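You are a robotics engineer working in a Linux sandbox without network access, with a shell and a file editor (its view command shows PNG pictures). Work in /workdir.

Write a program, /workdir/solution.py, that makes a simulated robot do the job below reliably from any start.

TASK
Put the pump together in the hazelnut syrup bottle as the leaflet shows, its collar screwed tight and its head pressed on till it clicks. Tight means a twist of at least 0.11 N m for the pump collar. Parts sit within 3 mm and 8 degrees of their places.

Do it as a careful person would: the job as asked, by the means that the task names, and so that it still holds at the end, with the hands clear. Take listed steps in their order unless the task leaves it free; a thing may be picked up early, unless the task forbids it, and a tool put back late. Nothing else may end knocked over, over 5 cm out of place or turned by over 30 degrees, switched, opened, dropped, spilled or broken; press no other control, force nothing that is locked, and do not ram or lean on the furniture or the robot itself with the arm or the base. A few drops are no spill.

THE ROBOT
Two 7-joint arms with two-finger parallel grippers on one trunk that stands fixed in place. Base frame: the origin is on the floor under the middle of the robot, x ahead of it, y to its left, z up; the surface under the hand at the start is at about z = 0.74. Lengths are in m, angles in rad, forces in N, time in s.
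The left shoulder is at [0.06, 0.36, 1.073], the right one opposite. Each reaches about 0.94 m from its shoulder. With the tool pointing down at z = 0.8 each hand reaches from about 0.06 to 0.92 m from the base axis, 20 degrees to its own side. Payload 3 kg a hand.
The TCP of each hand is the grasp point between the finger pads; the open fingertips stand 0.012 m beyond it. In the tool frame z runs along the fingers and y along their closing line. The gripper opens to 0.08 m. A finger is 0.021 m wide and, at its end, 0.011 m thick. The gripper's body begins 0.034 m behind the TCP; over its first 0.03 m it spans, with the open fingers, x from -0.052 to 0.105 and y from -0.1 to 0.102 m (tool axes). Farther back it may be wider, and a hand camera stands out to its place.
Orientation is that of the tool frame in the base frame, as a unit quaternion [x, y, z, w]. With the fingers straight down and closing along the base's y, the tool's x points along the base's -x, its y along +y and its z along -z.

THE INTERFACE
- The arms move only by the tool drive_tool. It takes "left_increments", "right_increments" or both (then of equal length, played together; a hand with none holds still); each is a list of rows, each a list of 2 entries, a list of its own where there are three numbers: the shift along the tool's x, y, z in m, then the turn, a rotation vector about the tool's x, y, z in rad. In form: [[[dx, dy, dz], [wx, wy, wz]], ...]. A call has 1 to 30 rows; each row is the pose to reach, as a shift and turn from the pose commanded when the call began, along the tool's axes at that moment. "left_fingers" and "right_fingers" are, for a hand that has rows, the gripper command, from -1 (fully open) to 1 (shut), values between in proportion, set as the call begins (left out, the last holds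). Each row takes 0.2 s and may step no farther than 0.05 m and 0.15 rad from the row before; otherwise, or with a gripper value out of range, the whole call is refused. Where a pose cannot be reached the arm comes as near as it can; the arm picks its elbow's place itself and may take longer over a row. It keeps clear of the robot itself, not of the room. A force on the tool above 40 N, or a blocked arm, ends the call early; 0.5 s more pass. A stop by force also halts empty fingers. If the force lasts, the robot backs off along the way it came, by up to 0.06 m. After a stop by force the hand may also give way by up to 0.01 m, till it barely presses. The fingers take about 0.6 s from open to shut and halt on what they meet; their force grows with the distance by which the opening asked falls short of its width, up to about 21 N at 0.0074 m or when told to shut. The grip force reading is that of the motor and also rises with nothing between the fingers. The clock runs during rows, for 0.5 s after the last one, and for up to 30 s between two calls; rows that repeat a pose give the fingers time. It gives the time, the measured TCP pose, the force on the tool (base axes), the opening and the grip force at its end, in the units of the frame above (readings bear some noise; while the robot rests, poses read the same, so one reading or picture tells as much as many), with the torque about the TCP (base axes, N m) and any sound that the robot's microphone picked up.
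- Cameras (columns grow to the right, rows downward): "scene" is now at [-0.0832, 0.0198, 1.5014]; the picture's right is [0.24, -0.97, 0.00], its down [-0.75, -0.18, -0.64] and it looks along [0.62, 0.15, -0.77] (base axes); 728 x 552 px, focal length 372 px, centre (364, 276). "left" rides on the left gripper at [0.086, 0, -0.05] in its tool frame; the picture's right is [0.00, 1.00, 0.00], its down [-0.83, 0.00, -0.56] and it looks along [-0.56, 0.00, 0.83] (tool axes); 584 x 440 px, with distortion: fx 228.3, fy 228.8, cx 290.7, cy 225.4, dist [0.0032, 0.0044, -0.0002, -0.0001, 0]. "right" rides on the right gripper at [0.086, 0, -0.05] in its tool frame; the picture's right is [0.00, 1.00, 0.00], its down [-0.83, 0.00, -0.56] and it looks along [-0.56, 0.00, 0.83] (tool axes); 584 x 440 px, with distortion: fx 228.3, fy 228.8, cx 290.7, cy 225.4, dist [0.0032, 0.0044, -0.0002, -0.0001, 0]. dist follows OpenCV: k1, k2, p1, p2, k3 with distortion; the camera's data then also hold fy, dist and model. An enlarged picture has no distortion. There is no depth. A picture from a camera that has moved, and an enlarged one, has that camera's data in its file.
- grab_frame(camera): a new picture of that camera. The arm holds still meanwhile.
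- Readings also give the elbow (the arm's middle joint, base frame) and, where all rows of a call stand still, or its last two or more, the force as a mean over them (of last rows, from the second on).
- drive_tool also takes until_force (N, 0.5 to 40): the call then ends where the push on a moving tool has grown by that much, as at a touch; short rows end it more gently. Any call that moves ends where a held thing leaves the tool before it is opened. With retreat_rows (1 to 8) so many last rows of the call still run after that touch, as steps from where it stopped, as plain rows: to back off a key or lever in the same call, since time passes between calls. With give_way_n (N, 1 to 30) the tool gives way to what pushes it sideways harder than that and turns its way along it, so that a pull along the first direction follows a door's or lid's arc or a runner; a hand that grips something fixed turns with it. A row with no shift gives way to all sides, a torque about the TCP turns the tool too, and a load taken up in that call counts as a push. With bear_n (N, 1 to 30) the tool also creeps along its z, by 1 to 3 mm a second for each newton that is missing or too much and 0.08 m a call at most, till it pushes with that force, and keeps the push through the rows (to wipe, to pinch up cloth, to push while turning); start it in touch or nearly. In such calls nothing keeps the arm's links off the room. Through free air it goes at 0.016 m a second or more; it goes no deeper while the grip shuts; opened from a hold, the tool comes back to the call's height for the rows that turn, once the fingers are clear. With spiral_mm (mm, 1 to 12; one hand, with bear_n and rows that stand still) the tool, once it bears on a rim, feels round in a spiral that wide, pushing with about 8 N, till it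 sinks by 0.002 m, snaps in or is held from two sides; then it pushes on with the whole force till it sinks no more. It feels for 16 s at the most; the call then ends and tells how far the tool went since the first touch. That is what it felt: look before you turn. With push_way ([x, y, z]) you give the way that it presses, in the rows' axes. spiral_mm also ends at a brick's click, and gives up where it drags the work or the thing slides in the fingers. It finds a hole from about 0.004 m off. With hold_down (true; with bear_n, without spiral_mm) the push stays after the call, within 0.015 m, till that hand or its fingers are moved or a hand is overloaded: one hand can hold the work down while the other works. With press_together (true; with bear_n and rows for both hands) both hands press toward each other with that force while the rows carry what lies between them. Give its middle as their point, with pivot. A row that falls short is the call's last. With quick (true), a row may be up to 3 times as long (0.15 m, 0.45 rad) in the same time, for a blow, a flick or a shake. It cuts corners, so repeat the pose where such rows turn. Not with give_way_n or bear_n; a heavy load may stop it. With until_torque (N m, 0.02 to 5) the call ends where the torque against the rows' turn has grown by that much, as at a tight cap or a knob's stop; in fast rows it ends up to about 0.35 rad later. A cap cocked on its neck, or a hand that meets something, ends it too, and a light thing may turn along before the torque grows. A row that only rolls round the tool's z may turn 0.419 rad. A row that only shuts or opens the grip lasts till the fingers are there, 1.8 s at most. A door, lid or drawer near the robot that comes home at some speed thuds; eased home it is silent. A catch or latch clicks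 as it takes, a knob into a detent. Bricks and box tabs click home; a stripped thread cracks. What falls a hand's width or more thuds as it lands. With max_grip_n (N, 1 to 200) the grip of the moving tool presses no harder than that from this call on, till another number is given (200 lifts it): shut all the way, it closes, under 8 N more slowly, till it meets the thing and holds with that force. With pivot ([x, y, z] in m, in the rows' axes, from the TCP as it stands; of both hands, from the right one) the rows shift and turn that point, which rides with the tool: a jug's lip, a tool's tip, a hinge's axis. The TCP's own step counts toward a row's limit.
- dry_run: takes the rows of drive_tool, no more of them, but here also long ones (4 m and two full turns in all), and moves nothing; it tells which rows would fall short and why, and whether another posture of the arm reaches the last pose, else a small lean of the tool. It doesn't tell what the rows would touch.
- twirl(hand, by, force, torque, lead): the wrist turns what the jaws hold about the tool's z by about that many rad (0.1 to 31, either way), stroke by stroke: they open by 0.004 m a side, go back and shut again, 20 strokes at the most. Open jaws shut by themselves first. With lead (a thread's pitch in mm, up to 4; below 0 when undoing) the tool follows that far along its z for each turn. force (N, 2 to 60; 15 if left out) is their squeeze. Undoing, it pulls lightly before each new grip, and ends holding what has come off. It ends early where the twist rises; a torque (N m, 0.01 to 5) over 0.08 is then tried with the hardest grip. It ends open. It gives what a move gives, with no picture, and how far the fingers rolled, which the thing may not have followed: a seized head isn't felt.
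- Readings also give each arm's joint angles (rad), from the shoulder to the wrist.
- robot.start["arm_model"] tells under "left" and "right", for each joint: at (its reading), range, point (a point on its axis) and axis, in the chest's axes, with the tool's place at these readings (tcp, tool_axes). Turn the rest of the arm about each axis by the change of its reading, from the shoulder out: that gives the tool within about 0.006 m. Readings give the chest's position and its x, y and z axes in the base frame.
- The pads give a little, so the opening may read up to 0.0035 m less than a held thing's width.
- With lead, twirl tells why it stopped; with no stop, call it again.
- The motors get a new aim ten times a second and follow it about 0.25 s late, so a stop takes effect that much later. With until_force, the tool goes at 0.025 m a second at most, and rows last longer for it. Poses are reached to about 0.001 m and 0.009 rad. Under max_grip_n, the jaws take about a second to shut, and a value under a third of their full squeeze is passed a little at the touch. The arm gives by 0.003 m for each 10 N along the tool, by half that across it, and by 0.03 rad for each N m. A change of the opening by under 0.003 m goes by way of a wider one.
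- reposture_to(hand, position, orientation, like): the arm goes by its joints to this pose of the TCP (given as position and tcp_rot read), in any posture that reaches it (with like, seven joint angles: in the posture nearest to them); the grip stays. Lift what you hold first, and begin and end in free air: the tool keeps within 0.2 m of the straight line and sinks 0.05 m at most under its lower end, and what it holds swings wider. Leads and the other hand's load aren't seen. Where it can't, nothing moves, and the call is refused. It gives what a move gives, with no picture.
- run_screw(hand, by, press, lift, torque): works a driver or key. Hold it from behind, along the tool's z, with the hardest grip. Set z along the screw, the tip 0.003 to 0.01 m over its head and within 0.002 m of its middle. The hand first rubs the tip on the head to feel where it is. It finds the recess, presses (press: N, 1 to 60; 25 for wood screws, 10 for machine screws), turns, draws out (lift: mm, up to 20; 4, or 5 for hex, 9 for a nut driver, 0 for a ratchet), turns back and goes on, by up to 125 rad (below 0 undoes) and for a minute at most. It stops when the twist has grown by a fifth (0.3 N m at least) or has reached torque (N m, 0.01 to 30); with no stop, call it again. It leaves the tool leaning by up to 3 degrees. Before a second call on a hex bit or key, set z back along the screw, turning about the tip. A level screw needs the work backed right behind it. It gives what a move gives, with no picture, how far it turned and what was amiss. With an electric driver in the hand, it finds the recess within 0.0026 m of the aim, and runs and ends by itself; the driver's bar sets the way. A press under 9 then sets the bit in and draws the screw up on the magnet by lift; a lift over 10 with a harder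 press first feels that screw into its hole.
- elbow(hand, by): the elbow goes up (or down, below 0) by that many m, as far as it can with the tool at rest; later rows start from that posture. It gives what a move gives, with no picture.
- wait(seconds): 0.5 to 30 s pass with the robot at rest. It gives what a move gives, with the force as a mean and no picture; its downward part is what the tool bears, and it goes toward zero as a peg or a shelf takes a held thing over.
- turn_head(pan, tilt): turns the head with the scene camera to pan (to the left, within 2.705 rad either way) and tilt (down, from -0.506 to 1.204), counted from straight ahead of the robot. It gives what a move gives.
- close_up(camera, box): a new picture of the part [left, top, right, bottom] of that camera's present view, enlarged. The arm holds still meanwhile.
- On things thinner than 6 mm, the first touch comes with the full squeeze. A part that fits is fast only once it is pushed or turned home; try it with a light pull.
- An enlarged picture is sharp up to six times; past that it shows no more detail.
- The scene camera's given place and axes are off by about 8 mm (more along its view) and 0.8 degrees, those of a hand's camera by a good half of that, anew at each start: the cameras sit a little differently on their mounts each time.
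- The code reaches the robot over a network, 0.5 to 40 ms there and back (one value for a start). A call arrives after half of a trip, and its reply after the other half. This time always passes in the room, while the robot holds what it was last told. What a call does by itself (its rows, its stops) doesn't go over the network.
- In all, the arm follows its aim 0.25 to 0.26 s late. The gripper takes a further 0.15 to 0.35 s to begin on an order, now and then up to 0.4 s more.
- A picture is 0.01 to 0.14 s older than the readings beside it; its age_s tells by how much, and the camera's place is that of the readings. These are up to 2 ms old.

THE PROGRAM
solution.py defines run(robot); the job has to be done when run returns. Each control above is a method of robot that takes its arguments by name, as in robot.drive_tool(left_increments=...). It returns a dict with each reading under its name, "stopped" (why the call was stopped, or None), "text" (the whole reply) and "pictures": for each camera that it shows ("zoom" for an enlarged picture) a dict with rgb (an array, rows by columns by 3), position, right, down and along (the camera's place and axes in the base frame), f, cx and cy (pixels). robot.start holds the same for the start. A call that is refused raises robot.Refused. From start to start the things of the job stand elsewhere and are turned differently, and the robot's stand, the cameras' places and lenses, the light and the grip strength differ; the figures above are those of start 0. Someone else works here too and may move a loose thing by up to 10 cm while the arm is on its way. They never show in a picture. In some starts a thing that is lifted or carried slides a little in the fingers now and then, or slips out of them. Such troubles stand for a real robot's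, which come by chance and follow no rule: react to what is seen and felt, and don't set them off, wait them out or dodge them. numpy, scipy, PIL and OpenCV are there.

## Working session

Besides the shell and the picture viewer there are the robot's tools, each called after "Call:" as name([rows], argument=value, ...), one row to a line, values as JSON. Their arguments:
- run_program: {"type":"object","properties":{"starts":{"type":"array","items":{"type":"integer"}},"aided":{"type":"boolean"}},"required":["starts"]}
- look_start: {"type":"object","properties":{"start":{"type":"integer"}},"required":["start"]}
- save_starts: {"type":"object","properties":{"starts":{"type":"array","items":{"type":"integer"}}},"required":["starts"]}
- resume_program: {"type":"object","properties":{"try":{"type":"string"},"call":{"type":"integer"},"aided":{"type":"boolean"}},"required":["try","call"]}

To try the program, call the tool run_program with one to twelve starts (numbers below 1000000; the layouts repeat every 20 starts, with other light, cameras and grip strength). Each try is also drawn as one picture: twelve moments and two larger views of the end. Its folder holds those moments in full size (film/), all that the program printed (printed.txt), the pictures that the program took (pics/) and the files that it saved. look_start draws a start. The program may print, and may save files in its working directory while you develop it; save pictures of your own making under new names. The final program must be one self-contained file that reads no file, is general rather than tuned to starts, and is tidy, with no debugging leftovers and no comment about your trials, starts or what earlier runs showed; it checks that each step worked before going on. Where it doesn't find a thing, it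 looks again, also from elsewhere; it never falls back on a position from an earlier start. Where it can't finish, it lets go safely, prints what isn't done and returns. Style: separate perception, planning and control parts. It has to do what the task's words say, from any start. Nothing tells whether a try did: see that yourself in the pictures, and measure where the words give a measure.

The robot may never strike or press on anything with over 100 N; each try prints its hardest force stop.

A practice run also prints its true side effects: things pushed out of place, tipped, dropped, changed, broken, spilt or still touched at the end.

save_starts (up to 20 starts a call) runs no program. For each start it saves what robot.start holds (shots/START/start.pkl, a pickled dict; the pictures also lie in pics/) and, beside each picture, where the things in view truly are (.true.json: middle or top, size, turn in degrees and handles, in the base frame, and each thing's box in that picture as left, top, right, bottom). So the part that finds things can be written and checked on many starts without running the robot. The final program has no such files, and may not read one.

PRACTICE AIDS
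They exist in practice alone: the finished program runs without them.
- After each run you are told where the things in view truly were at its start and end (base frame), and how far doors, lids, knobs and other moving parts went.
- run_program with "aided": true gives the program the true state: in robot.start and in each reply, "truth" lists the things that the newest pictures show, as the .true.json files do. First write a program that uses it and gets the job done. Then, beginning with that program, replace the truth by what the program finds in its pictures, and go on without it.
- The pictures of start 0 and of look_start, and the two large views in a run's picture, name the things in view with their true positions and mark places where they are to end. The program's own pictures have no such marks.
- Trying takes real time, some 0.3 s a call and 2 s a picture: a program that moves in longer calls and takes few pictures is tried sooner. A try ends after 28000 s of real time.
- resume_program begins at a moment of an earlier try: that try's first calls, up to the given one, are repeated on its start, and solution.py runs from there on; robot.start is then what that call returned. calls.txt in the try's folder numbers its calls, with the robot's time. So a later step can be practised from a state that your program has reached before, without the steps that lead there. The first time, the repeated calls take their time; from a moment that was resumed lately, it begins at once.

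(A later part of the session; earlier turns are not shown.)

```bash
cd /workdir && ls && wc -l src/*.py dbg.py && cat build.sh && cat src/00_base.py src/10_models.py
```

```text
__pycache__
ba.py
build.sh
data
dbg.py
dev.py
ed.py
exp.py
fing.py
kin.py
last.py
lib.py
lk.py
mont.py
o1.txt
o2.txt
o_c.txt
o_h.txt
o_p.txt
o_s.txt
pics
pump.py
runs
shots
solution.py
src
start0
t1.py
t10.py
t11.py
t12.py
t13.py
t14.py
t15.py
t16.py
t17.py
t18.py
t2.py
t3.py
t4.py
t5.py
t6.py
t7.py
t8.py
t9.py
tab.py
vis.py
  104 src/00_base.py
  182 src/10_models.py
  256 src/20_view.py
  238 src/25_find.py
  303 src/30_plan.py
  186 src/40_control.py
  196 src/50_scene.py
  449 src/60_job.py
   78 dbg.py
 1992 total
#!/bin/bash
cd /workdir; cat src/*.py > pump.py
if [ "$1" = dbg ]; then cat pump.py dbg.py > solution.py; fi
if [ "$1" = final ]; then cp pump.py solution.py; fi
"""Puts the syrup pump together: barrel, spring, plunger, collar and head, in that order.

The file has these parts: geometry, models of the things, perception, planning, control, the job.
Lengths are in m and angles in rad, in the robot's base frame unless a name or comment says otherwise.
"""
import itertools
import math
from dataclasses import dataclass
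from functools import cached_property, partial
from typing import NamedTuple

import cv2
import numpy as np
from scipy.optimize import least_squares
from scipy.spatial.transform import Rotation

MM = 1e-3
DEG = math.pi / 180
UP = np.array([0.0, 0.0, 1.0])


class Setback(Exception):
    """A step did not work out; the job looks again and has another go."""


# ======================================================================================
# Geometry
# ======================================================================================

def unit(vectors):
    vectors = np.asarray(vectors, float)
    return vectors / np.maximum(np.linalg.norm(vectors, axis=-1, keepdims=True), 1e-12)


def length(vector):
    return float(np.linalg.norm(vector))


def wrap(angle):
    return (angle + math.pi) % math.tau - math.pi


def heading(vector):
    return math.atan2(vector[1], vector[0])


def turn(rotation_vector):
    return Rotation.from_rotvec(rotation_vector).as_matrix()


def turn_of(matrix):
    return Rotation.from_matrix(matrix).as_rotvec()


def about_y(angle):
    c, s = math.cos(angle), math.sin(angle)
    return np.array([[c, 0, s], [0, 1.0, 0], [-s, 0, c]])


def about_z(angle):
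    c, s = math.cos(angle), math.sin(angle)
    return np.array([[c, -s, 0], [s, c, 0], [0, 0, 1.0]])


def lattice(*axes):
    """Every combination of the values given for each axis, one combination a row."""
    return np.stack(np.meshgrid(*map(np.atleast_1d, axes), indexing="ij"), -1).reshape(-1, len(axes)).astype(float)


def span(reach, step):
    """Values from -reach to reach that include zero."""
    count = math.ceil(reach / step - 1e-9)
    return np.arange(-count, count + 1) * step


class Pose(NamedTuple):
    """A place p and a rotation matrix R; calling it carries points out of its own frame."""
    p: np.ndarray
    R: np.ndarray = np.eye(3)

    def __call__(self, points):
        return np.asarray(points) @ self.R.T + self.p

    def __matmul__(self, other):
        return Pose(self(other.p), self.R @ other.R)

    def local(self, points):
        return (np.asarray(points) - self.p) @ self.R

    def inverse(self):
        return Pose(-self.p @ self.R, self.R.T)

    def on_axis(self, height):
        return self.p + height * self.axis

    @property
    def axis(self):
        return self.R[:, 2]

    @property
    def tilt(self):
        return math.acos(np.clip(self.R[2, 2], -1, 1))


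# ======================================================================================
# Models of the things
# ======================================================================================

class Shape:
    """A solid of revolution about z with inner rims, and a bent round wire. Measures are given in mm."""

    def __init__(self, profile=(), rims=(), wire=(), wire_radius=0.0):
        self.profile = np.reshape(profile, (-1, 2)) * MM
        self.rims = np.reshape(rims, (-1, 2)) * MM
        self.wire_radius = wire_radius * MM
        self.wire = np.reshape(wire, (-1, 3)) * MM
        if len(self.wire):
            run = np.r_[0, np.cumsum(np.linalg.norm(np.diff(self.wire, axis=0), axis=1))]
            marks = np.arange(0, run[-1], max(0.9 * MM, self.wire_radius / 3))
            self.wire = np.column_stack([np.interp(marks, run, column) for column in self.wire.T])

    @cached_property
    def skin(self):
        """Points spread over the surface."""
        angles = np.arange(12) * math.tau / 12
        ring = np.column_stack([np.cos(angles), np.sin(angles), 0 * angles])
        points = [ring * radius + z * UP for a, b in zip(self.profile, self.profile[1:])
                  for radius, z in np.linspace(a, b, 2 + int(length(b - a) / (10 * MM)))]
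        points += [self.wire[::6] + self.wire_radius * side for side in np.vstack([np.eye(3), -np.eye(3)])]
        return np.vstack(points)

    @cached_property
    def core(self):
        """Points well inside the body, to sample its colour at."""
        if not len(self.profile):
            return self.wire[::5]
        heights = np.linspace(self.profile[0, 1], self.profile[-1, 1], 12)[1:-1]
        sides = np.array([[0.6, 0, 0], [-0.6, 0, 0], [0, 0.6, 0], [0, -0.6, 0]])
        return np.vstack([sides * self.radius_at(z) + z * UP for z in heights] + [self.wire[::2]])

    @cached_property
    def middle(self):
        """The middle of the bulk."""
        if not len(self.profile) or not self.wire_radius and len(self.wire):
            return (self.wire.min(0) + self.wire.max(0)) / 2
        heights = np.linspace(self.profile[0, 1], self.profile[-1, 1], 100)
        return UP * np.average(heights, weights=self.radius_at(heights) ** 2)

    @cached_property
    def height(self):
        return float(self.skin[:, 2].max())

    def radius_at(self, z):
        heights = self.profile[:, 1] + np.arange(len(self.profile)) * 1e-9
        return np.interp(z, heights, self.profile[:, 0], left=0, right=0)

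    def hides(self, points, eye):
        """Which of the points this shape hides from the eye, both given in the shape's frame."""
        rays = unit(eye - points)
        hidden = np.zeros(len(points), bool)
        if len(self.profile):
            size = 0.7 * self.height + self.profile[:, 0].max()
            nearest = np.maximum(((self.height / 2 * UP - points) * rays).sum(1) - size, 0)
            steps = nearest[:, None] + np.r_[np.geomspace(0.8 * MM, 8 * MM, 7), np.linspace(10 * MM, 2 * size, 30)]
            probes = points[:, None] + rays[:, None] * steps[..., None]
            radius = np.minimum(self.radius_at(probes[..., 2] - 0.1 * MM), self.radius_at(probes[..., 2] + 0.1 * MM))
            hidden |= (np.hypot(probes[..., 0], probes[..., 1]) < radius - 0.15 * MM).any(1)
        if self.wire_radius:
            ahead = rays @ self.wire.T - (rays * points).sum(1)[:, None]
            squared = (self.wire ** 2).sum(1) - 2 * points @ self.wire.T + (points ** 2).sum(1)[:, None]
            hidden |= ((ahead > self.wire_radius) & (squared - ahead ** 2 < (0.93 * self.wire_radius) ** 2)).any(1)
        return hidden

    def contour(self, eye, step):
        """The edges seen from the eye, as points about a step apart and their tangents."""
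        pieces = list(self._solid_edges(eye, step)) if len(self.profile) else []
        if len(self.wire):
            stride = max(1, round(step / length(self.wire[1] - self.wire[0])))
            line, along = self.wire[::stride], unit(np.gradient(self.wire, axis=0))[::stride]
            across = unit(np.cross(along, eye - line)) * self.wire_radius
            pieces += [(line + across, along), (line - across, along)]
        points, tangents = (np.vstack(column) for column in zip(*pieces))
        seen = ~self.hides(points, eye)
        return points[seen], tangents[seen]

    def _solid_edges(self, eye, step):
        outline = np.vstack([[0, self.profile[0, 1]], self.profile, [0, self.profile[-1, 1]]])
        sides = np.diff(outline, axis=0)
        normals = unit(sides[:, ::-1] * [1, -1])
        distance, bearing = max(math.hypot(eye[0], eye[1]), 1e-6), heading(eye)

        def circle(radius, z):
            angles = np.linspace(0, math.tau, max(12, int(math.tau * radius / step)), endpoint=False)
            c, s = np.cos(angles + bearing), np.sin(angles + bearing)
            return angles, np.column_stack([radius * c, radius * s, z + 0 * c]), np.column_stack([-s, c, 0 * c])

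        for (radius, z), before, after in zip(self.profile, normals, normals[1:]):
            if before[0] * after[1] - before[1] * after[0] > 0:
                angles, points, tangents = circle(radius, z)
                faces = [n[0] * (distance * np.cos(angles) - radius) + n[1] * (eye[2] - z) > 0 for n in (before, after)]
                yield points[faces[0] != faces[1]], tangents[faces[0] != faces[1]]
        for radius, z in self.rims:
            yield circle(radius, z)[1:]
        for start, side, normal in zip(outline, sides, normals):
            count = min(int(length(side) / step), 30)
            if count == 0 or abs(normal[0]) < 0.05:
                continue
            cosine = (start[0] - normal[1] / normal[0] * (eye[2] - start[1])) / distance
            line = start + side * ((np.arange(count) + 0.5) / count)[:, None]
            for angle in (bearing + math.acos(cosine), bearing - math.acos(cosine)) if abs(cosine) < 1 else ():
                plane = np.array([[math.cos(angle), math.sin(angle), 0], UP])
                yield line @ plane, np.tile(unit(side) @ plane, (count, 1))


def coil(radius, wire, height, turns, closed):
    """The middle line of a spring whose first and last turns lie closed."""
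    laps = np.linspace(0, turns, round(turns * 36) + 1)
    rise = wire * closed
    z = np.interp(laps, [0, closed, turns - closed, turns], [wire / 2, wire / 2 + rise, height - wire / 2 - rise, height - wire / 2])
    return np.column_stack([radius * np.cos(math.tau * laps), radius * np.sin(math.tau * laps), z])



def frame_wire(corners):
    return np.array([*corners, corners[0]], float)


class Grip(NamedTuple):
    """Fingers that come from one end of a part may reach as far as this height on it, where it is this wide."""
    limit: float
    width: float


@dataclass(frozen=True, eq=False)
class Thing:
    """Something to find. It rests at one of the tilts; spins is how many of its turns look different upright."""
    name: str
    shape: Shape
    tone: str
    tilts: tuple = (0,)
    spins: int = 1


@dataclass(frozen=True, eq=False, kw_only=True)
class Part(Thing):
    """A part of the pump. Its foot ends at the seat; the fingers stay over the rim; both count from the table."""
    seat: float
    rim: float
    from_top: Grip
    from_side: Grip = None
    from_foot: Grip = None


TABLE = 0.74
STAND_HEIGHT = 0.012
THREAD_PITCH = 0.003
THREAD_DEPTH = 0.009
LABEL_HALF_ANGLE = 70 * DEG

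LEAFLET = Thing("leaflet", Shape(wire=frame_wire([(0, -210, 0), (0, 210, 0), (153, 210, 265), (153, -210, 265)])), "pale")
STAND = Thing("drying stand", Shape([(9, 12), (9, 67)], wire=frame_wire(
    [(-27, -36, 12), (183, -36, 12), (183, 36, 12), (-27, 36, 12)])), "pale")
BOTTLE = Thing("bottle", Shape(
    [(26.85, 0), (29.5, 3.1), (29.5, 101), (27.3, 111.3), (17, 124), (14.3, 128.5), (13.95, 128.5), (13.95, 145.5)],
    rims=[(12.2, 145.5)]), "amber")

BARREL = Part("barrel", Shape(
    [(2.9, 0), (2.9, 79.2), (3.5, 79.2), (10.35, 88.35), (10.35, 134.85), (13.2, 134.85), (13.2, 136.7),
     (10.35, 136.7), (10.35, 146)], rims=[(9.1, 146)]), "ivory", tilts=(0, 86.5),
    seat=0.011, rim=0.146, from_top=Grip(0.1367, 0.0207), from_side=Grip(0.111, 0.0207))
SPRING = Part("spring", Shape(wire=coil(6.75, 1.4, 36.1, 11, 0.8), wire_radius=0.7), "wiry", tilts=(0, 90), spins=4,
              seat=0.103, rim=0.157, from_top=Grip(0.0205, 0.0149), from_side=Grip(0.0185, 0.0149))
PLUNGER = Part("plunger", Shape(
    [(6.65, 0), (7.8, 1.15), (7.8, 13.8), (7, 14), (4.9, 14), (4.9, 52.3), (3.65, 54)]), "blue", tilts=(0, 94.3),
    seat=0.139, rim=0.157, from_top=Grip(0.034, 0.0098), from_side=Grip(0.028, 0.0098))
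COLLAR = Part("collar", Shape(
    [(18.1, 0), (18.1, 17.8), (15.6, 19.8), (14.35, 19.8), (14.35, 30.8), (12.75, 33)],
    rims=[(5.6, 33), (15, 0)]), "dark", tilts=(0, 180, 90), seat=0.131, rim=0.146,
    from_top=Grip(0.0198, 0.0287), from_side=Grip(0.0198, 0.0287), from_foot=Grip(0.013, 0.0362))
HEAD = Part("head", Shape(
    [(8.5, 0), (8.5, 11.7), (13.4, 11.7), (15, 13.3), (15, 23), (12.8, 25.5)], rims=[(5.2, 0)],
    wire=[(14, 0, 18.8), (44, 0, 18.5), (48.3, 0, 16), (51.1, 0, 9)], wire_radius=3.8), "dark",
    tilts=(0, 180, 90, -90), spins=24, seat=0.180, rim=0.164,
    from_top=Grip(0.009, 0.030), from_foot=Grip(0.0117, 0.017))
PARTS = (BARREL, SPRING, PLUNGER, COLLAR, HEAD)
```

```bash
cd /workdir && cat src/20_view.py
```

```text
# ======================================================================================
# Perception: pictures, and fitting shapes to their edges
# ======================================================================================

# Straight edges of the finger on the tool's +y side, in mm from the middle of its pad; the pad's come first.
FINGER_EDGES = MM * np.array([
    [[8.89, 9.51, -5.2], [8.89, 9.46, 8]], [[7.3, 8.04, -6.73], [-7.3, 8.04, -6.73]],
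    [[-8.83, 1, -6.23], [-8.83, 7.5, -6.23]], [[6.9, 1.5, 10.45], [6.9, 8, 10.45]],
    [[-8.83, 0.07, -5.2], [-8.83, 0.07, -0.7]], [[-8.94, 8.57, -7.73], [-11.56, 22.22, -30.73]],
    [[8.88, 16.44, -7.73], [9.68, 26.1, -23.73]], [[8.83, 14.35, -5.2], [8.83, 14.21, 8]],
    [[8.83, 1, -6.23], [8.83, 7.5, -6.23]]])
FINGERTIP = 0.012


def sample(image, pixels):
    """The image's values at an array of (column, row) places."""
    flat = np.asarray(pixels, np.float32).reshape(-1, 2)
    padded = np.vstack([flat, np.zeros((-len(flat) % 1024, 2), np.float32)]).reshape(-1, 1024, 2)
    values = cv2.remap(image, padded, None, cv2.INTER_LINEAR, borderMode=cv2.BORDER_REPLICATE)
    return values.reshape(-1, *image.shape[2:])[:len(flat)].reshape(np.shape(pixels)[:-1] + image.shape[2:])


def blur(image, sigma):
    return cv2.GaussianBlur(np.asarray(image, np.float32), (0, 0), max(sigma, 0.3))


def ramp(values, low, high):
    return np.clip((values - low) / (high - low), 0, 1).astype(np.float32)


def stated_pose(picture):
    """The camera's pose as it comes with the picture."""
    axes = np.column_stack([picture[name] for name in ("right", "down", "along")])
    return Pose(np.array(picture["position"]), Rotation.from_matrix(axes).as_matrix())


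class View:
    """A picture of a hand's camera, with the tool's pose, the camera's mount on it and the fingers' opening.

    An enlarged picture may name the whole one that it is a part of, to judge its colours by.
    """

    def __init__(self, picture, tool, mount, opening, whole=None):
        self.rgb, self.whole = picture["rgb"], whole
        self.size = np.array(self.rgb.shape[1::-1])
        self.focal = np.array([picture["f"], picture.get("fy", picture["f"])])
        self.centre = np.array([picture["cx"], picture["cy"]]) - 0.4
        self.distortion = picture.get("dist", (0, 0))[:2]
        self.tool, self.camera, self.opening = tool, tool @ mount, opening

    def _stretch(self, plane):
        squared = np.minimum((plane ** 2).sum(-1, keepdims=True), 4)
        return 1 + self.distortion[0] * squared + self.distortion[1] * squared ** 2

    def project(self, points):
        local = self.camera.local(points)
        plane = local[..., :2] / np.maximum(local[..., 2:], 1e-3)
        return self.centre + self.focal * plane * self._stretch(plane)

    def normals(self, points, tangents):
        """The picture's places of edge points, and the directions across the edges there."""
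        pixels = self.project(points)
        return pixels, unit(self.project(points + 1e-4 * tangents) - pixels)[..., ::-1] * [1, -1]

    def at_height(self, pixels, z):
        seen = plane = (np.asarray(pixels, float) - self.centre) / self.focal
        for _ in range(3):
            plane = seen / self._stretch(plane)
        rays = np.concatenate([plane, np.ones_like(plane[..., :1])], -1) @ self.camera.R.T
        return self.camera.p + rays * (z - self.camera.p[2]) / np.minimum(rays[..., 2:], -1e-3)

    def scale(self, point):
        """Pixels for each metre at that point."""
        return self.focal[0] / max(self.camera.local(point)[2], 0.02)

    def contains(self, pixels):
        return ((pixels > 3) & (pixels < self.size - 4)).all(-1)

    def sees(self, points):
        """Which points lie in the picture and not behind the own fingers or palm."""
        local, eye = self.tool.local(points), self.tool.local(self.camera.p)
        seen = self.contains(self.project(points))
        rays = local - eye
        for x in np.linspace(-0.011, 0.010, 5):
            share = (x - eye[0]) / np.minimum(rays[..., 0], -1e-6)
            beside = np.abs(eye[1] + share * rays[..., 1]) - self.opening / 2
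            z = eye[2] + share * rays[..., 2]
            finger = (beside > -0.5 * MM) & (beside < 0.016 - 0.7 * np.minimum(z + 0.005, 0)) & (z < FINGERTIP)
            seen &= (share > 1.02) | ~(finger | (z < -0.03))
        return seen

    @cached_property
    def smooth(self):
        return blur(self.rgb, 0.8)

    @cached_property
    def tones(self):
        return tones(self)

    def grain(self, sigma):
        """For each pixel the way that edges near it run, as cosine and sine of twice their normal's angle."""
        shrink = max(1.0, sigma / 3)
        image = blur(self.rgb, 0.6 * shrink)
        dx, dy = (cv2.Sobel(image, -1, *order) * shrink / 8 for order in ((1, 0), (0, 1)))
        xx, yy, xy = ((a * b).mean(2) for a, b in ((dx, dx), (dy, dy), (dx, dy)))
        way = np.dstack([xx - yy, 2 * xy]) / (xx + yy + 6)[..., None]
        return blur(way, sigma) * math.sqrt(1 + (sigma / shrink / 1.5) ** 2)

    def edges(self, points, tangents, reach):
        """Looks across each expected edge for a real one; gives its place, the normal and its strength."""
        pixels, normals = self.normals(points, tangents)
        reach = max(2, round(reach))
        offsets = np.arange(-reach - 1, reach + 2)
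        line = pixels[:, None] + offsets[:, None] * normals[:, None]
        along = normals[:, None, ::-1] * [1, -1]
        profile = sum(sample(self.smooth, line + shift * along) for shift in (-1.5, 0, 1.5)) / 3
        slope = np.sqrt((((profile[:, 2:] - profile[:, :-2]) / 2) ** 2).mean(-1))
        peak = (slope[:, 1:-1] >= slope[:, :-2]) & (slope[:, 1:-1] > slope[:, 2:])
        merit = peak * np.sqrt(slope[:, 1:-1]) * np.exp(-(offsets[2:-2] / reach) ** 2)
        rows, best = np.arange(len(points)), merit.argmax(1)
        before, top, after = (slope[rows, best + k] for k in range(3))
        offset = offsets[best + 2] + np.clip((before - after) / np.minimum(2 * (before - 2 * top + after), -1e-9), -1, 1)
        strength = top * (merit.max(1) > 0) * self.contains(pixels)
        return pixels + offset[:, None] * normals, normals, strength


def finger_edges(opening, count, edges=FINGER_EDGES):
    shares = np.linspace(0, 1, count)[:, None]
    points = (edges[:, :1] + shares * (edges[:, 1:] - edges[:, :1]) + [0, opening / 2, 0]).reshape(-1, 3)
    tangents = np.repeat(unit(edges[:, 1] - edges[:, 0]), count, 0)
    return np.vstack([points, points * [1, -1, 1]]), np.vstack([tangents, tangents * [1, -1, 1]])


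def rough_mount(picture, nominal, opening):
    """Shifts the camera's nominal mount till the dark finger pads lie where the picture shows them."""
    view = View(picture, Pose(np.zeros(3)), nominal, opening)
    grey = np.log(blur(view.rgb.mean(2), 1.0) + 10)
    points, tangents = finger_edges(opening, 4, FINGER_EDGES[:5])
    pixels, normals = view.normals(points, tangents)
    pads = view.project(np.outer(np.sign(points[:, 1]), [0, opening / 2 + 0.004, 0]) + 0.002 * UP)
    outward = normals * np.sign(((pixels - pads) * normals).sum(1, keepdims=True))
    shifts = lattice(span(14, 1), span(14, 1), span(21, 1.5) + 3) * MM @ nominal.R.T
    pixels = view.project(points - shifts[:, None])
    contrast = np.clip(sample(grey, pixels + 2.5 * outward) - sample(grey, pixels - 2.5 * outward), -0.6, 0.6)
    return Pose(nominal.p + shifts[contrast.mean(1).argmax()], nominal.R)


def refine_mount(shots, mount, reaches):
    """Fits the mount to the fingers' edges in (picture, opening) pairs; also gives the share of edges met."""
    views = [View(picture, Pose(np.zeros(3)), mount, opening) for picture, opening in shots]
    openings = sorted({view.opening for view in views})

    def mounted(x):
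        return mount @ Pose(x[:3] * MM, turn(x[3:6] * MM))

    def expected(x, view):
        view.camera = mounted(x)
        return finger_edges(view.opening + x[6 + openings.index(view.opening)] * MM, 12)

    def misses(x, found):
        return np.concatenate([((view.project(expected(x, view)[0]) - pixels) * normals).sum(1)[strength > 1.5]
                               for view, (pixels, normals, strength) in zip(views, found)])

    def residuals(x, found, soft):
        miss = misses(x, found) / soft
        return np.r_[np.sign(miss) * soft * np.sqrt(np.log1p(miss ** 2)), x[3:6] / 16, x[6:] * 5]

    x = np.zeros(6 + len(openings))
    for reach in reaches:
        found = [view.edges(*expected(x, view), reach) for view in views]
        x = least_squares(residuals, x, args=(found, reach / 6)).x
    return mounted(x), float(np.mean(np.abs(misses(x, found)) < 0.6))


class Match(NamedTuple):
    """A fitted pose, the share of the visible outline that meets edges, and the share that is visible."""
    pose: Pose
    support: float
    visible: float


def moved(pose, pivot, change):
    """The pose after a shift and a turn about the pivot, both in the outer frame's axes."""
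    rotation = turn(change[3:])
    return Pose(rotation @ (pose.p - pivot) + pivot + change[:3], rotation @ pose.R)


def outline(view, shape, pose, step, screens=()):
    """The shape's edges that the view can see past the screens, which are (shape, pose) pairs."""
    points, tangents = shape.contour(pose.local(view.camera.p), step)
    points, tangents = pose(points), tangents @ pose.R.T
    seen = view.sees(points)
    for other, place in screens:
        seen &= ~other.hides(place.local(points), place.local(view.camera.p))
    return points[seen], tangents[seen], seen.mean()


def scan(view, shape, starts, changes, softness, keep, tone=None, screens=()):
    """Tries each change on each starting pose; gives the best poses of different starts, with their scores."""
    grain = view.grain(softness * view.scale(starts[0](shape.middle)))
    rotations, ranking = turn(changes[:, 3:]).transpose(0, 2, 1), []
    for start in starts:
        pivot = start(shape.middle)

        def places(points):
            return view.project((points - pivot) @ rotations + pivot + changes[:, None, :3])

        points, tangents, _ = outline(view, shape, start, 2.5 * MM, screens)
        if len(points) < 8:
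            continue
        nx, ny = view.normals(points, tangents)[1].T
        score = (sample(grain, places(points)) * np.column_stack([nx * nx - ny * ny, 2 * nx * ny])).sum(2).mean(1)
        if tone is not None:
            score = score + sample(tone, places(start(shape.core))).mean(1)
        ranking.append((float(score.max()), moved(start, pivot, changes[score.argmax()])))
    return sorted(ranking, key=lambda entry: -entry[0])[:keep]


def fit(views, shape, pose, leeway, reaches=(2.0, 1.2, 0.8, 0.5, 0.4), screens=()):
    """Draws the pose onto the edges in the views. The leeway is the spread allowed for shift and turn."""
    pivot, start, change = pose(shape.middle), pose, np.zeros(6)
    for reach in reaches:
        slopes, misses, softs, met, visible = [], [], [], [], []
        for view in views:
            points, tangents, share = outline(view, shape, pose, 1.0 * MM, screens)
            visible.append(share)
            if not len(points):
                continue
            scale = view.scale(pivot)
            pixels, normals, strength = view.edges(points, tangents, max(reach * MM * scale, 3))
            here = view.project(points)
            across = np.column_stack([((view.project(points + 1e-5 * axis) - here) * normals).sum(1) / 1e-5
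                                      for axis in np.eye(3)])
            noise = math.hypot(0.4, 0.08 * MM * scale)
            miss, clear = ((pixels - here) * normals).sum(1) / noise, strength > 1.2
            slopes.append(np.hstack([across, np.cross(points - pose(shape.middle), across)])[clear] / noise)
            misses.append(miss[clear])
            softs.append(np.full(clear.sum(), max(1.0, reach * MM * scale / 4 / noise)))
            met.append(clear & (np.abs(miss) < 2))
        if sum(map(len, misses)) < 8:
            return Match(pose, 0.0, 0.0)
        slope, miss, soft = np.vstack(slopes), np.concatenate(misses), np.concatenate(softs)
        step = np.zeros(6)
        for _ in range(5):
            weight = 40 * len(views) / len(miss) / (1 + ((miss - slope @ step) / soft) ** 2)
            step = np.linalg.solve((slope.T * weight) @ slope + np.diag(1 / leeway ** 2),
                                   (slope.T * weight) @ miss - change / leeway ** 2)
        change = change + step
        pose = moved(start, pivot, change)
    return Match(pose, float(np.concatenate(met).mean()), float(max(visible)))


def leeway(sideways, upward, tilt, yaw):
    return np.array([sideways * MM, sideways * MM, upward * MM, tilt * DEG, tilt * DEG, yaw * DEG])
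```

```bash
cd /workdir && cat src/25_find.py
```

```text
# ======================================================================================
# Perception: finding things on the table
# ======================================================================================

CELL = 0.005
CELLS_X, CELLS_Y = np.arange(0.15, 1.05, CELL), np.arange(-0.5, 0.5, CELL)
WORK_AREA = np.array([[0.22, -0.42], [0.88, 0.42]])


def table_colour(view):
    """The logarithm of the table's colour in this picture."""
    if view.whole is not None:
        pixels = lattice(*(np.arange(8, size - 8, 12) for size in view.size))
        there = sample(view.whole.smooth, view.whole.project(view.at_height(pixels, TABLE)))
        return table_colour(view.whole) + np.median(np.log((sample(view.smooth, pixels) + 4) / (there + 4)), 0)
    spots = lattice(np.arange(0.38, 0.72, 0.01), np.arange(-0.28, 0.38, 0.01), TABLE)
    spots = spots[view.sees(spots)]
    samples = sample(view.smooth, view.project(spots)) if len(spots) > 30 else view.smooth[::8, ::8].reshape(-1, 3)
    samples = np.log(samples + 4)
    colour = np.median(samples, 0)
    for _ in range(4):
        weights = np.exp(-((samples - colour) ** 2).sum(1) / 0.25 ** 2) + 1e-9
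        colour = weights @ samples / weights.sum()
    return colour


def tones(view):
    """How much each pixel looks like each kind of thing, judged against the table."""
    colour = (np.log(view.smooth + 4) - table_colour(view)).astype(np.float32)
    bright, warm = colour.mean(2), colour[..., 0] - colour[..., 2]
    patch = 0.003 * view.scale(view.at_height(view.size / 2, TABLE))
    dx, dy = (cv2.Sobel(bright, -1, *order) / 8 for order in ((1, 0), (0, 1)))
    xx, yy, xy = (blur(a * b, patch) for a, b in ((dx, dx), (dy, dy), (dx, dy)))
    crossing = np.sqrt(np.maximum((xx + yy) / 2 - np.hypot((xx - yy) / 2, xy), 0))
    busy = blur(ramp(np.hypot(dx, dy), 0.015, 0.05), patch)
    return {"pale": ramp(bright, 0.15, 0.35) * ramp(-warm, -0.3, -0.2),
            "amber": ramp(warm, 0.22, 0.38) * ramp(-bright, -0.2, 0),
            "ivory": ramp(warm, 0.07, 0.14) * ramp(-warm, -0.32, -0.24) * ramp(bright, -0.3, -0.1),
            "blue": ramp(-warm, 0.25, 0.55),
            "dark": ramp(-bright, 0.25, 0.55) * ramp(-np.abs(warm), -0.25, -0.12),
            "wiry": busy * ramp(crossing, 0.006, 0.025) * ramp(-blur(bright, patch), -0.35, -0.15)}


def fine_detail(view, size):
    """Which pixels lie on lines about so many pixels wide."""
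    grey = np.log(view.rgb.mean(2) + 25)
    return ramp(np.abs(blur(grey, size / 3) - blur(grey, size)), 0.04, 0.08)


def pattern(thing):
    """Points of the thing that should show its tone, and points round it that should not."""
    if thing is LEAFLET:
        inner = lattice([0.01, 0.03, 0.06], np.linspace(-0.2, 0.2, 11), 0)
        inner[:, 2] = inner[:, 0] * math.tan(60 * DEG)
        return inner, np.vstack([lattice(-0.012, np.linspace(-0.2, 0.2, 11), 0),
                                 lattice([0.0, 0.01, 0.02], [-0.22, 0.22], 0)])
    if thing is STAND:
        along = np.linspace(-0.02, 0.176, 9)
        return (lattice(along, [-0.029, 0.029], STAND_HEIGHT),
                np.vstack([lattice(along, [-0.046, 0.046], STAND_HEIGHT),
                           lattice([-0.037, 0.193], span(0.03, 0.015), STAND_HEIGHT)]))
    angles = np.arange(12) * math.tau / 12
    ring = np.column_stack([np.cos(angles), np.sin(angles), 0 * angles])
    if thing is BOTTLE:
        return np.vstack([0.018 * ring[::3] + z * UP for z in (0.01, 0.05, 0.095, 0.115)]), 0.05 * ring
    inner, outer = (0.004, 0.024) if thing is SPRING else (0.007, 0.032)
    return inner * ring[::2] + 0.014 * UP, outer * ring + 0.014 * UP


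def sweep(layers, inner, outer, yaws, outer_weight):
    """Scores each table cell for the pattern; layers are (view, tone, mask). Gives the best score and its yaw."""
    planes = {}
    for z in np.unique(np.r_[inner[:, 2], outer[:, 2]]):
        points, plane = lattice(CELLS_X, CELLS_Y, TABLE + z), 0
        for view, tone, mask in layers:
            pixels = view.project(points)
            seen = view.sees(points) * sample(mask, pixels)
            plane = plane + np.column_stack([sample(tone, pixels) * seen, seen])
        planes[z] = np.pad(plane.reshape(len(CELLS_X), len(CELLS_Y), 2), ((50, 50), (50, 50), (0, 0))).astype(np.float32)

    def mean(points):
        total = sum(planes[z][i:i + len(CELLS_X), j:j + len(CELLS_Y)]
                    for (i, j), z in zip(np.rint(points[:, :2] / CELL).astype(int) + 50, points[:, 2]))
        return total[..., 0] / np.maximum(total[..., 1], 0.6 * len(points))

    scores = np.array([mean(inner @ about_z(yaw).T) - outer_weight * mean(outer @ about_z(yaw).T) for yaw in yaws])
    return scores.max(0), np.asarray(yaws)[scores.argmax(0)]


def clear_of(view, known):
    """A mask of the pixels that none of the known things, given with their poses, covers."""
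    mask = np.ones(view.rgb.shape[:2], np.float32)
    for thing, pose in known.items():
        points = thing.shape.skin
        if thing is STAND:
            continue
        if thing is BARREL:
            points = points[points[:, 2] > 0.08]
        pixels = np.clip(view.project(pose(points)), -5000, 5000).astype(np.int32)
        hull = cv2.convexHull(pixels)
        cv2.fillConvexPoly(mask, hull, 0)
        cv2.polylines(mask, [hull], True, 0, max(1, round(0.008 * view.scale(pose.p))))
    return mask


def seeds(thing, views, known, count):
    """The likeliest places of the thing in the views, best first, as (score, pose on the table)."""
    layers = [(view, view.tones[thing.tone], clear_of(view, known)) for view in views]
    yaws = {LEAFLET: span(30 * DEG, 2 * DEG), STAND: span(90 * DEG, 3 * DEG) - math.pi / 2}.get(thing, [0.0])
    small = isinstance(thing, Part)
    score, yaw = sweep(layers, *pattern(thing), yaws, 1.5 if small else 1.0)
    places = lattice(CELLS_X, CELLS_Y, TABLE).reshape(*score.shape, 3)
    if thing is LEAFLET:
        score[np.abs(places[..., 1]) > 0.35] = -1
    else:
        score[((places[..., :2] < WORK_AREA[0]) | (places[..., :2] > WORK_AREA[1])).any(-1)] = -1
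    found = []
    while len(found) < count and score.max() > 0.02:
        cell = np.unravel_index(score.argmax(), score.shape)
        found.append((float(score[cell]), Pose(places[cell], about_z(yaw[cell]))))
        score[np.linalg.norm(places - places[cell], axis=-1) < 0.028] = -1
    return found


def resting(thing, rotation, place, level):
    """The thing's pose at that rotation with its middle over the place and its lowest point on the level."""
    middle, lowest = rotation @ thing.shape.middle, (thing.shape.skin @ rotation[2]).min()
    return Pose(np.array([place[0] - middle[0], place[1] - middle[1], level - lowest]), rotation)


def stand_gap(stand, point):
    """How far the point lies outside the stand's plate; below zero inside."""
    low, high = STAND.shape.wire[:, :2].min(0), STAND.shape.wire[:, :2].max(0)
    local = stand.local(point)[:2]
    return float(np.maximum(low - local, local - high).max())


def on_ray(view, thing, rotation, point, level):
    """The thing resting on the level, its middle on the line of sight to the point."""
    height = resting(thing, rotation, point, level)(thing.shape.middle)[2]
    return resting(thing, rotation, view.at_height(view.project(point), height), level)


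def supported(view, thing, pose, known):
    """The poses that look like this one in the view and rest on the table or on the stand's plate."""
    for level, side in ((TABLE, 1), (TABLE + STAND_HEIGHT, -1)):
        candidate = on_ray(view, thing, pose.R, pose(thing.shape.middle), level)
        gap = stand_gap(known[STAND], candidate(thing.shape.middle)) if STAND in known else 1.0
        if side * gap > -0.003:
            yield candidate


def screens_of(known, thing):
    return [(other.shape, pose) for other, pose in known.items() if other is not thing and other is not LEAFLET]


def is_lying(pose):
    return abs(pose.axis[2]) < 0.7


def spun(thing, pose):
    """The pose, and for the spring also its other turns about its own axis, which are hard to tell apart."""
    return [pose @ Pose(np.zeros(3), about_z(k * math.tau / 6)) for k in range(6 if thing is SPRING else 1)]


def track(view, thing, pose, screens, reach, slack=leeway(2, 0.2, 0.5, 5), rises=0):
    """Fits the thing to the view, within the reach of where it is expected to rest and at one of the rises."""
    step = max(0.4 * MM, reach / 8)
    yaws = span(9 * DEG, 3 * DEG) if thing is HEAD or is_lying(pose) else span(4 * DEG, DEG) if thing is STAND else 0
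    changes = lattice(span(reach, step), span(reach, step), rises, 0, 0, yaws)
    starts = scan(view, thing.shape, spun(thing, pose), changes, 0.8 * step, 2, screens=screens)
    reaches = (max(1.2, 1.5 * step / MM), 0.8, 0.5, 0.4)
    return max((fit([view], thing.shape, start, slack, reaches, screens) for _, start in starts),
               key=lambda match: match.support, default=Match(pose, 0.0, 0.0))


def credit(view, thing, match):
    """How well the match explains the picture, by its outline and its tone."""
    core = match.pose(thing.shape.core)
    tone = sample(view.tones[thing.tone], view.project(core))[view.sees(core)]
    return match.support * math.sqrt(tone.mean() if len(tone) else 0)


def identify(views, thing, point, known):
    """The best pose of the thing at rest near the point as the first view sees it, and its credit in all views."""
    view, screens, verdicts = views[0], screens_of(known, thing), [(0.0, None)]
    shifts = lattice(span(0.02, 2 * MM), span(0.02, 2 * MM), 0, 0, 0, 0)
    for tilt in thing.tilts:
        count = 24 if thing is HEAD or tilt % 180 else 1
        rotations = [about_z(k * math.tau / count) @ turn([tilt * DEG, 0, 0]) for k in range(count)]
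        starts = [on_ray(view, thing, rotation, point, TABLE) for rotation in rotations]
        for _, rough in scan(view, thing.shape, starts, shifts, 1.3 * MM, 2, view.tones[thing.tone], screens):
            for start in supported(view, thing, rough, known):
                first = track(view, thing, start, screens, 3 * MM)
                if credit(view, thing, first) < 0.5 * max(verdict[0] for verdict in verdicts):
                    continue
                matches = [first] + [track(other, thing, first.pose, screens, 4 * MM) for other in views[1:]]
                shown = np.array([match.visible for match in matches]) ** 2
                credits = [credit(each, thing, match) for each, match in zip(views, matches)]
                best = matches[np.argmax(credits * shown)]
                verdicts.append((float(shown @ credits / max(shown.sum(), 0.5)), best.pose))
    return max(verdicts, key=lambda verdict: verdict[0])


def find_hold(view, part, hold):
    """Fits the part in the fingers, near the hold that is expected; the view's frame must be the tool's."""
    changes = lattice(span(4 * MM, MM), 0, span(12 * MM, MM), 0, span(15 * DEG, 3 * DEG), 0)
    if abs(hold.axis[0]) > 0.7:
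        changes = changes[:, [2, 1, 0, 3, 4, 5]]
    spins = span(20 * DEG, 5 * DEG) if part is HEAD else [0]
    starts = [start @ Pose(np.zeros(3), about_z(spin)) for start in spun(part, hold) for spin in spins]
    slack = np.array([1.5 * MM, 0.5 * MM, 1.5 * MM, 0.7 * DEG, 3 * DEG, 0.7 * DEG])
    slack[3:] += 8 * DEG * np.abs(hold.axis) * [1, 0, 1]
    starts = [hold] + [start for _, start in scan(view, part.shape, starts, changes, 0.7 * MM, 2)]
    matches = [fit([view], part.shape, start, slack, (1.2, 0.8, 0.5, 0.4)) for start in starts]
    return max(matches, key=lambda match: match.support - 10 * length(match.pose.p - hold.p))


def label_evidence(view, bottle):
    """Round the bottle, degree by degree: how far the view speaks for the pale label (+) or bare glass (-)."""
    angles = np.arange(360) * DEG
    outward = np.column_stack([np.cos(angles), np.sin(angles), 0 * angles])
    points = bottle.p + 0.0295 * outward[:, None] + np.arange(0.026, 0.078, 0.002)[:, None] * UP
    colour = np.log(sample(view.smooth, view.project(points)) + 4)
    redness = np.percentile(colour[..., 0] - colour[..., 2], 30, axis=1)
    facing = (unit((view.camera.p - points[:, 0]) * [1, 1, 0]) * outward).sum(1)
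    table = table_colour(view)
    return np.clip((0.33 - redness + table[0] - table[2]) / 0.1, -1, 1) * ramp(facing, 0.3, 0.6) * view.sees(points).all(1)


def label_heading(evidence):
    """The heading of the label's middle, and how much better it explains the evidence than 10 degrees aside."""
    label = np.where(np.abs(wrap(np.arange(360) * DEG)) < LABEL_HALF_ANGLE, 1.0, -1.0)
    scores = np.array([evidence @ np.roll(label, shift) for shift in range(360)])
    best = int(scores.argmax())
    return wrap(best * DEG), float(scores[best] - np.roll(scores, -best)[10:-9].max())
```

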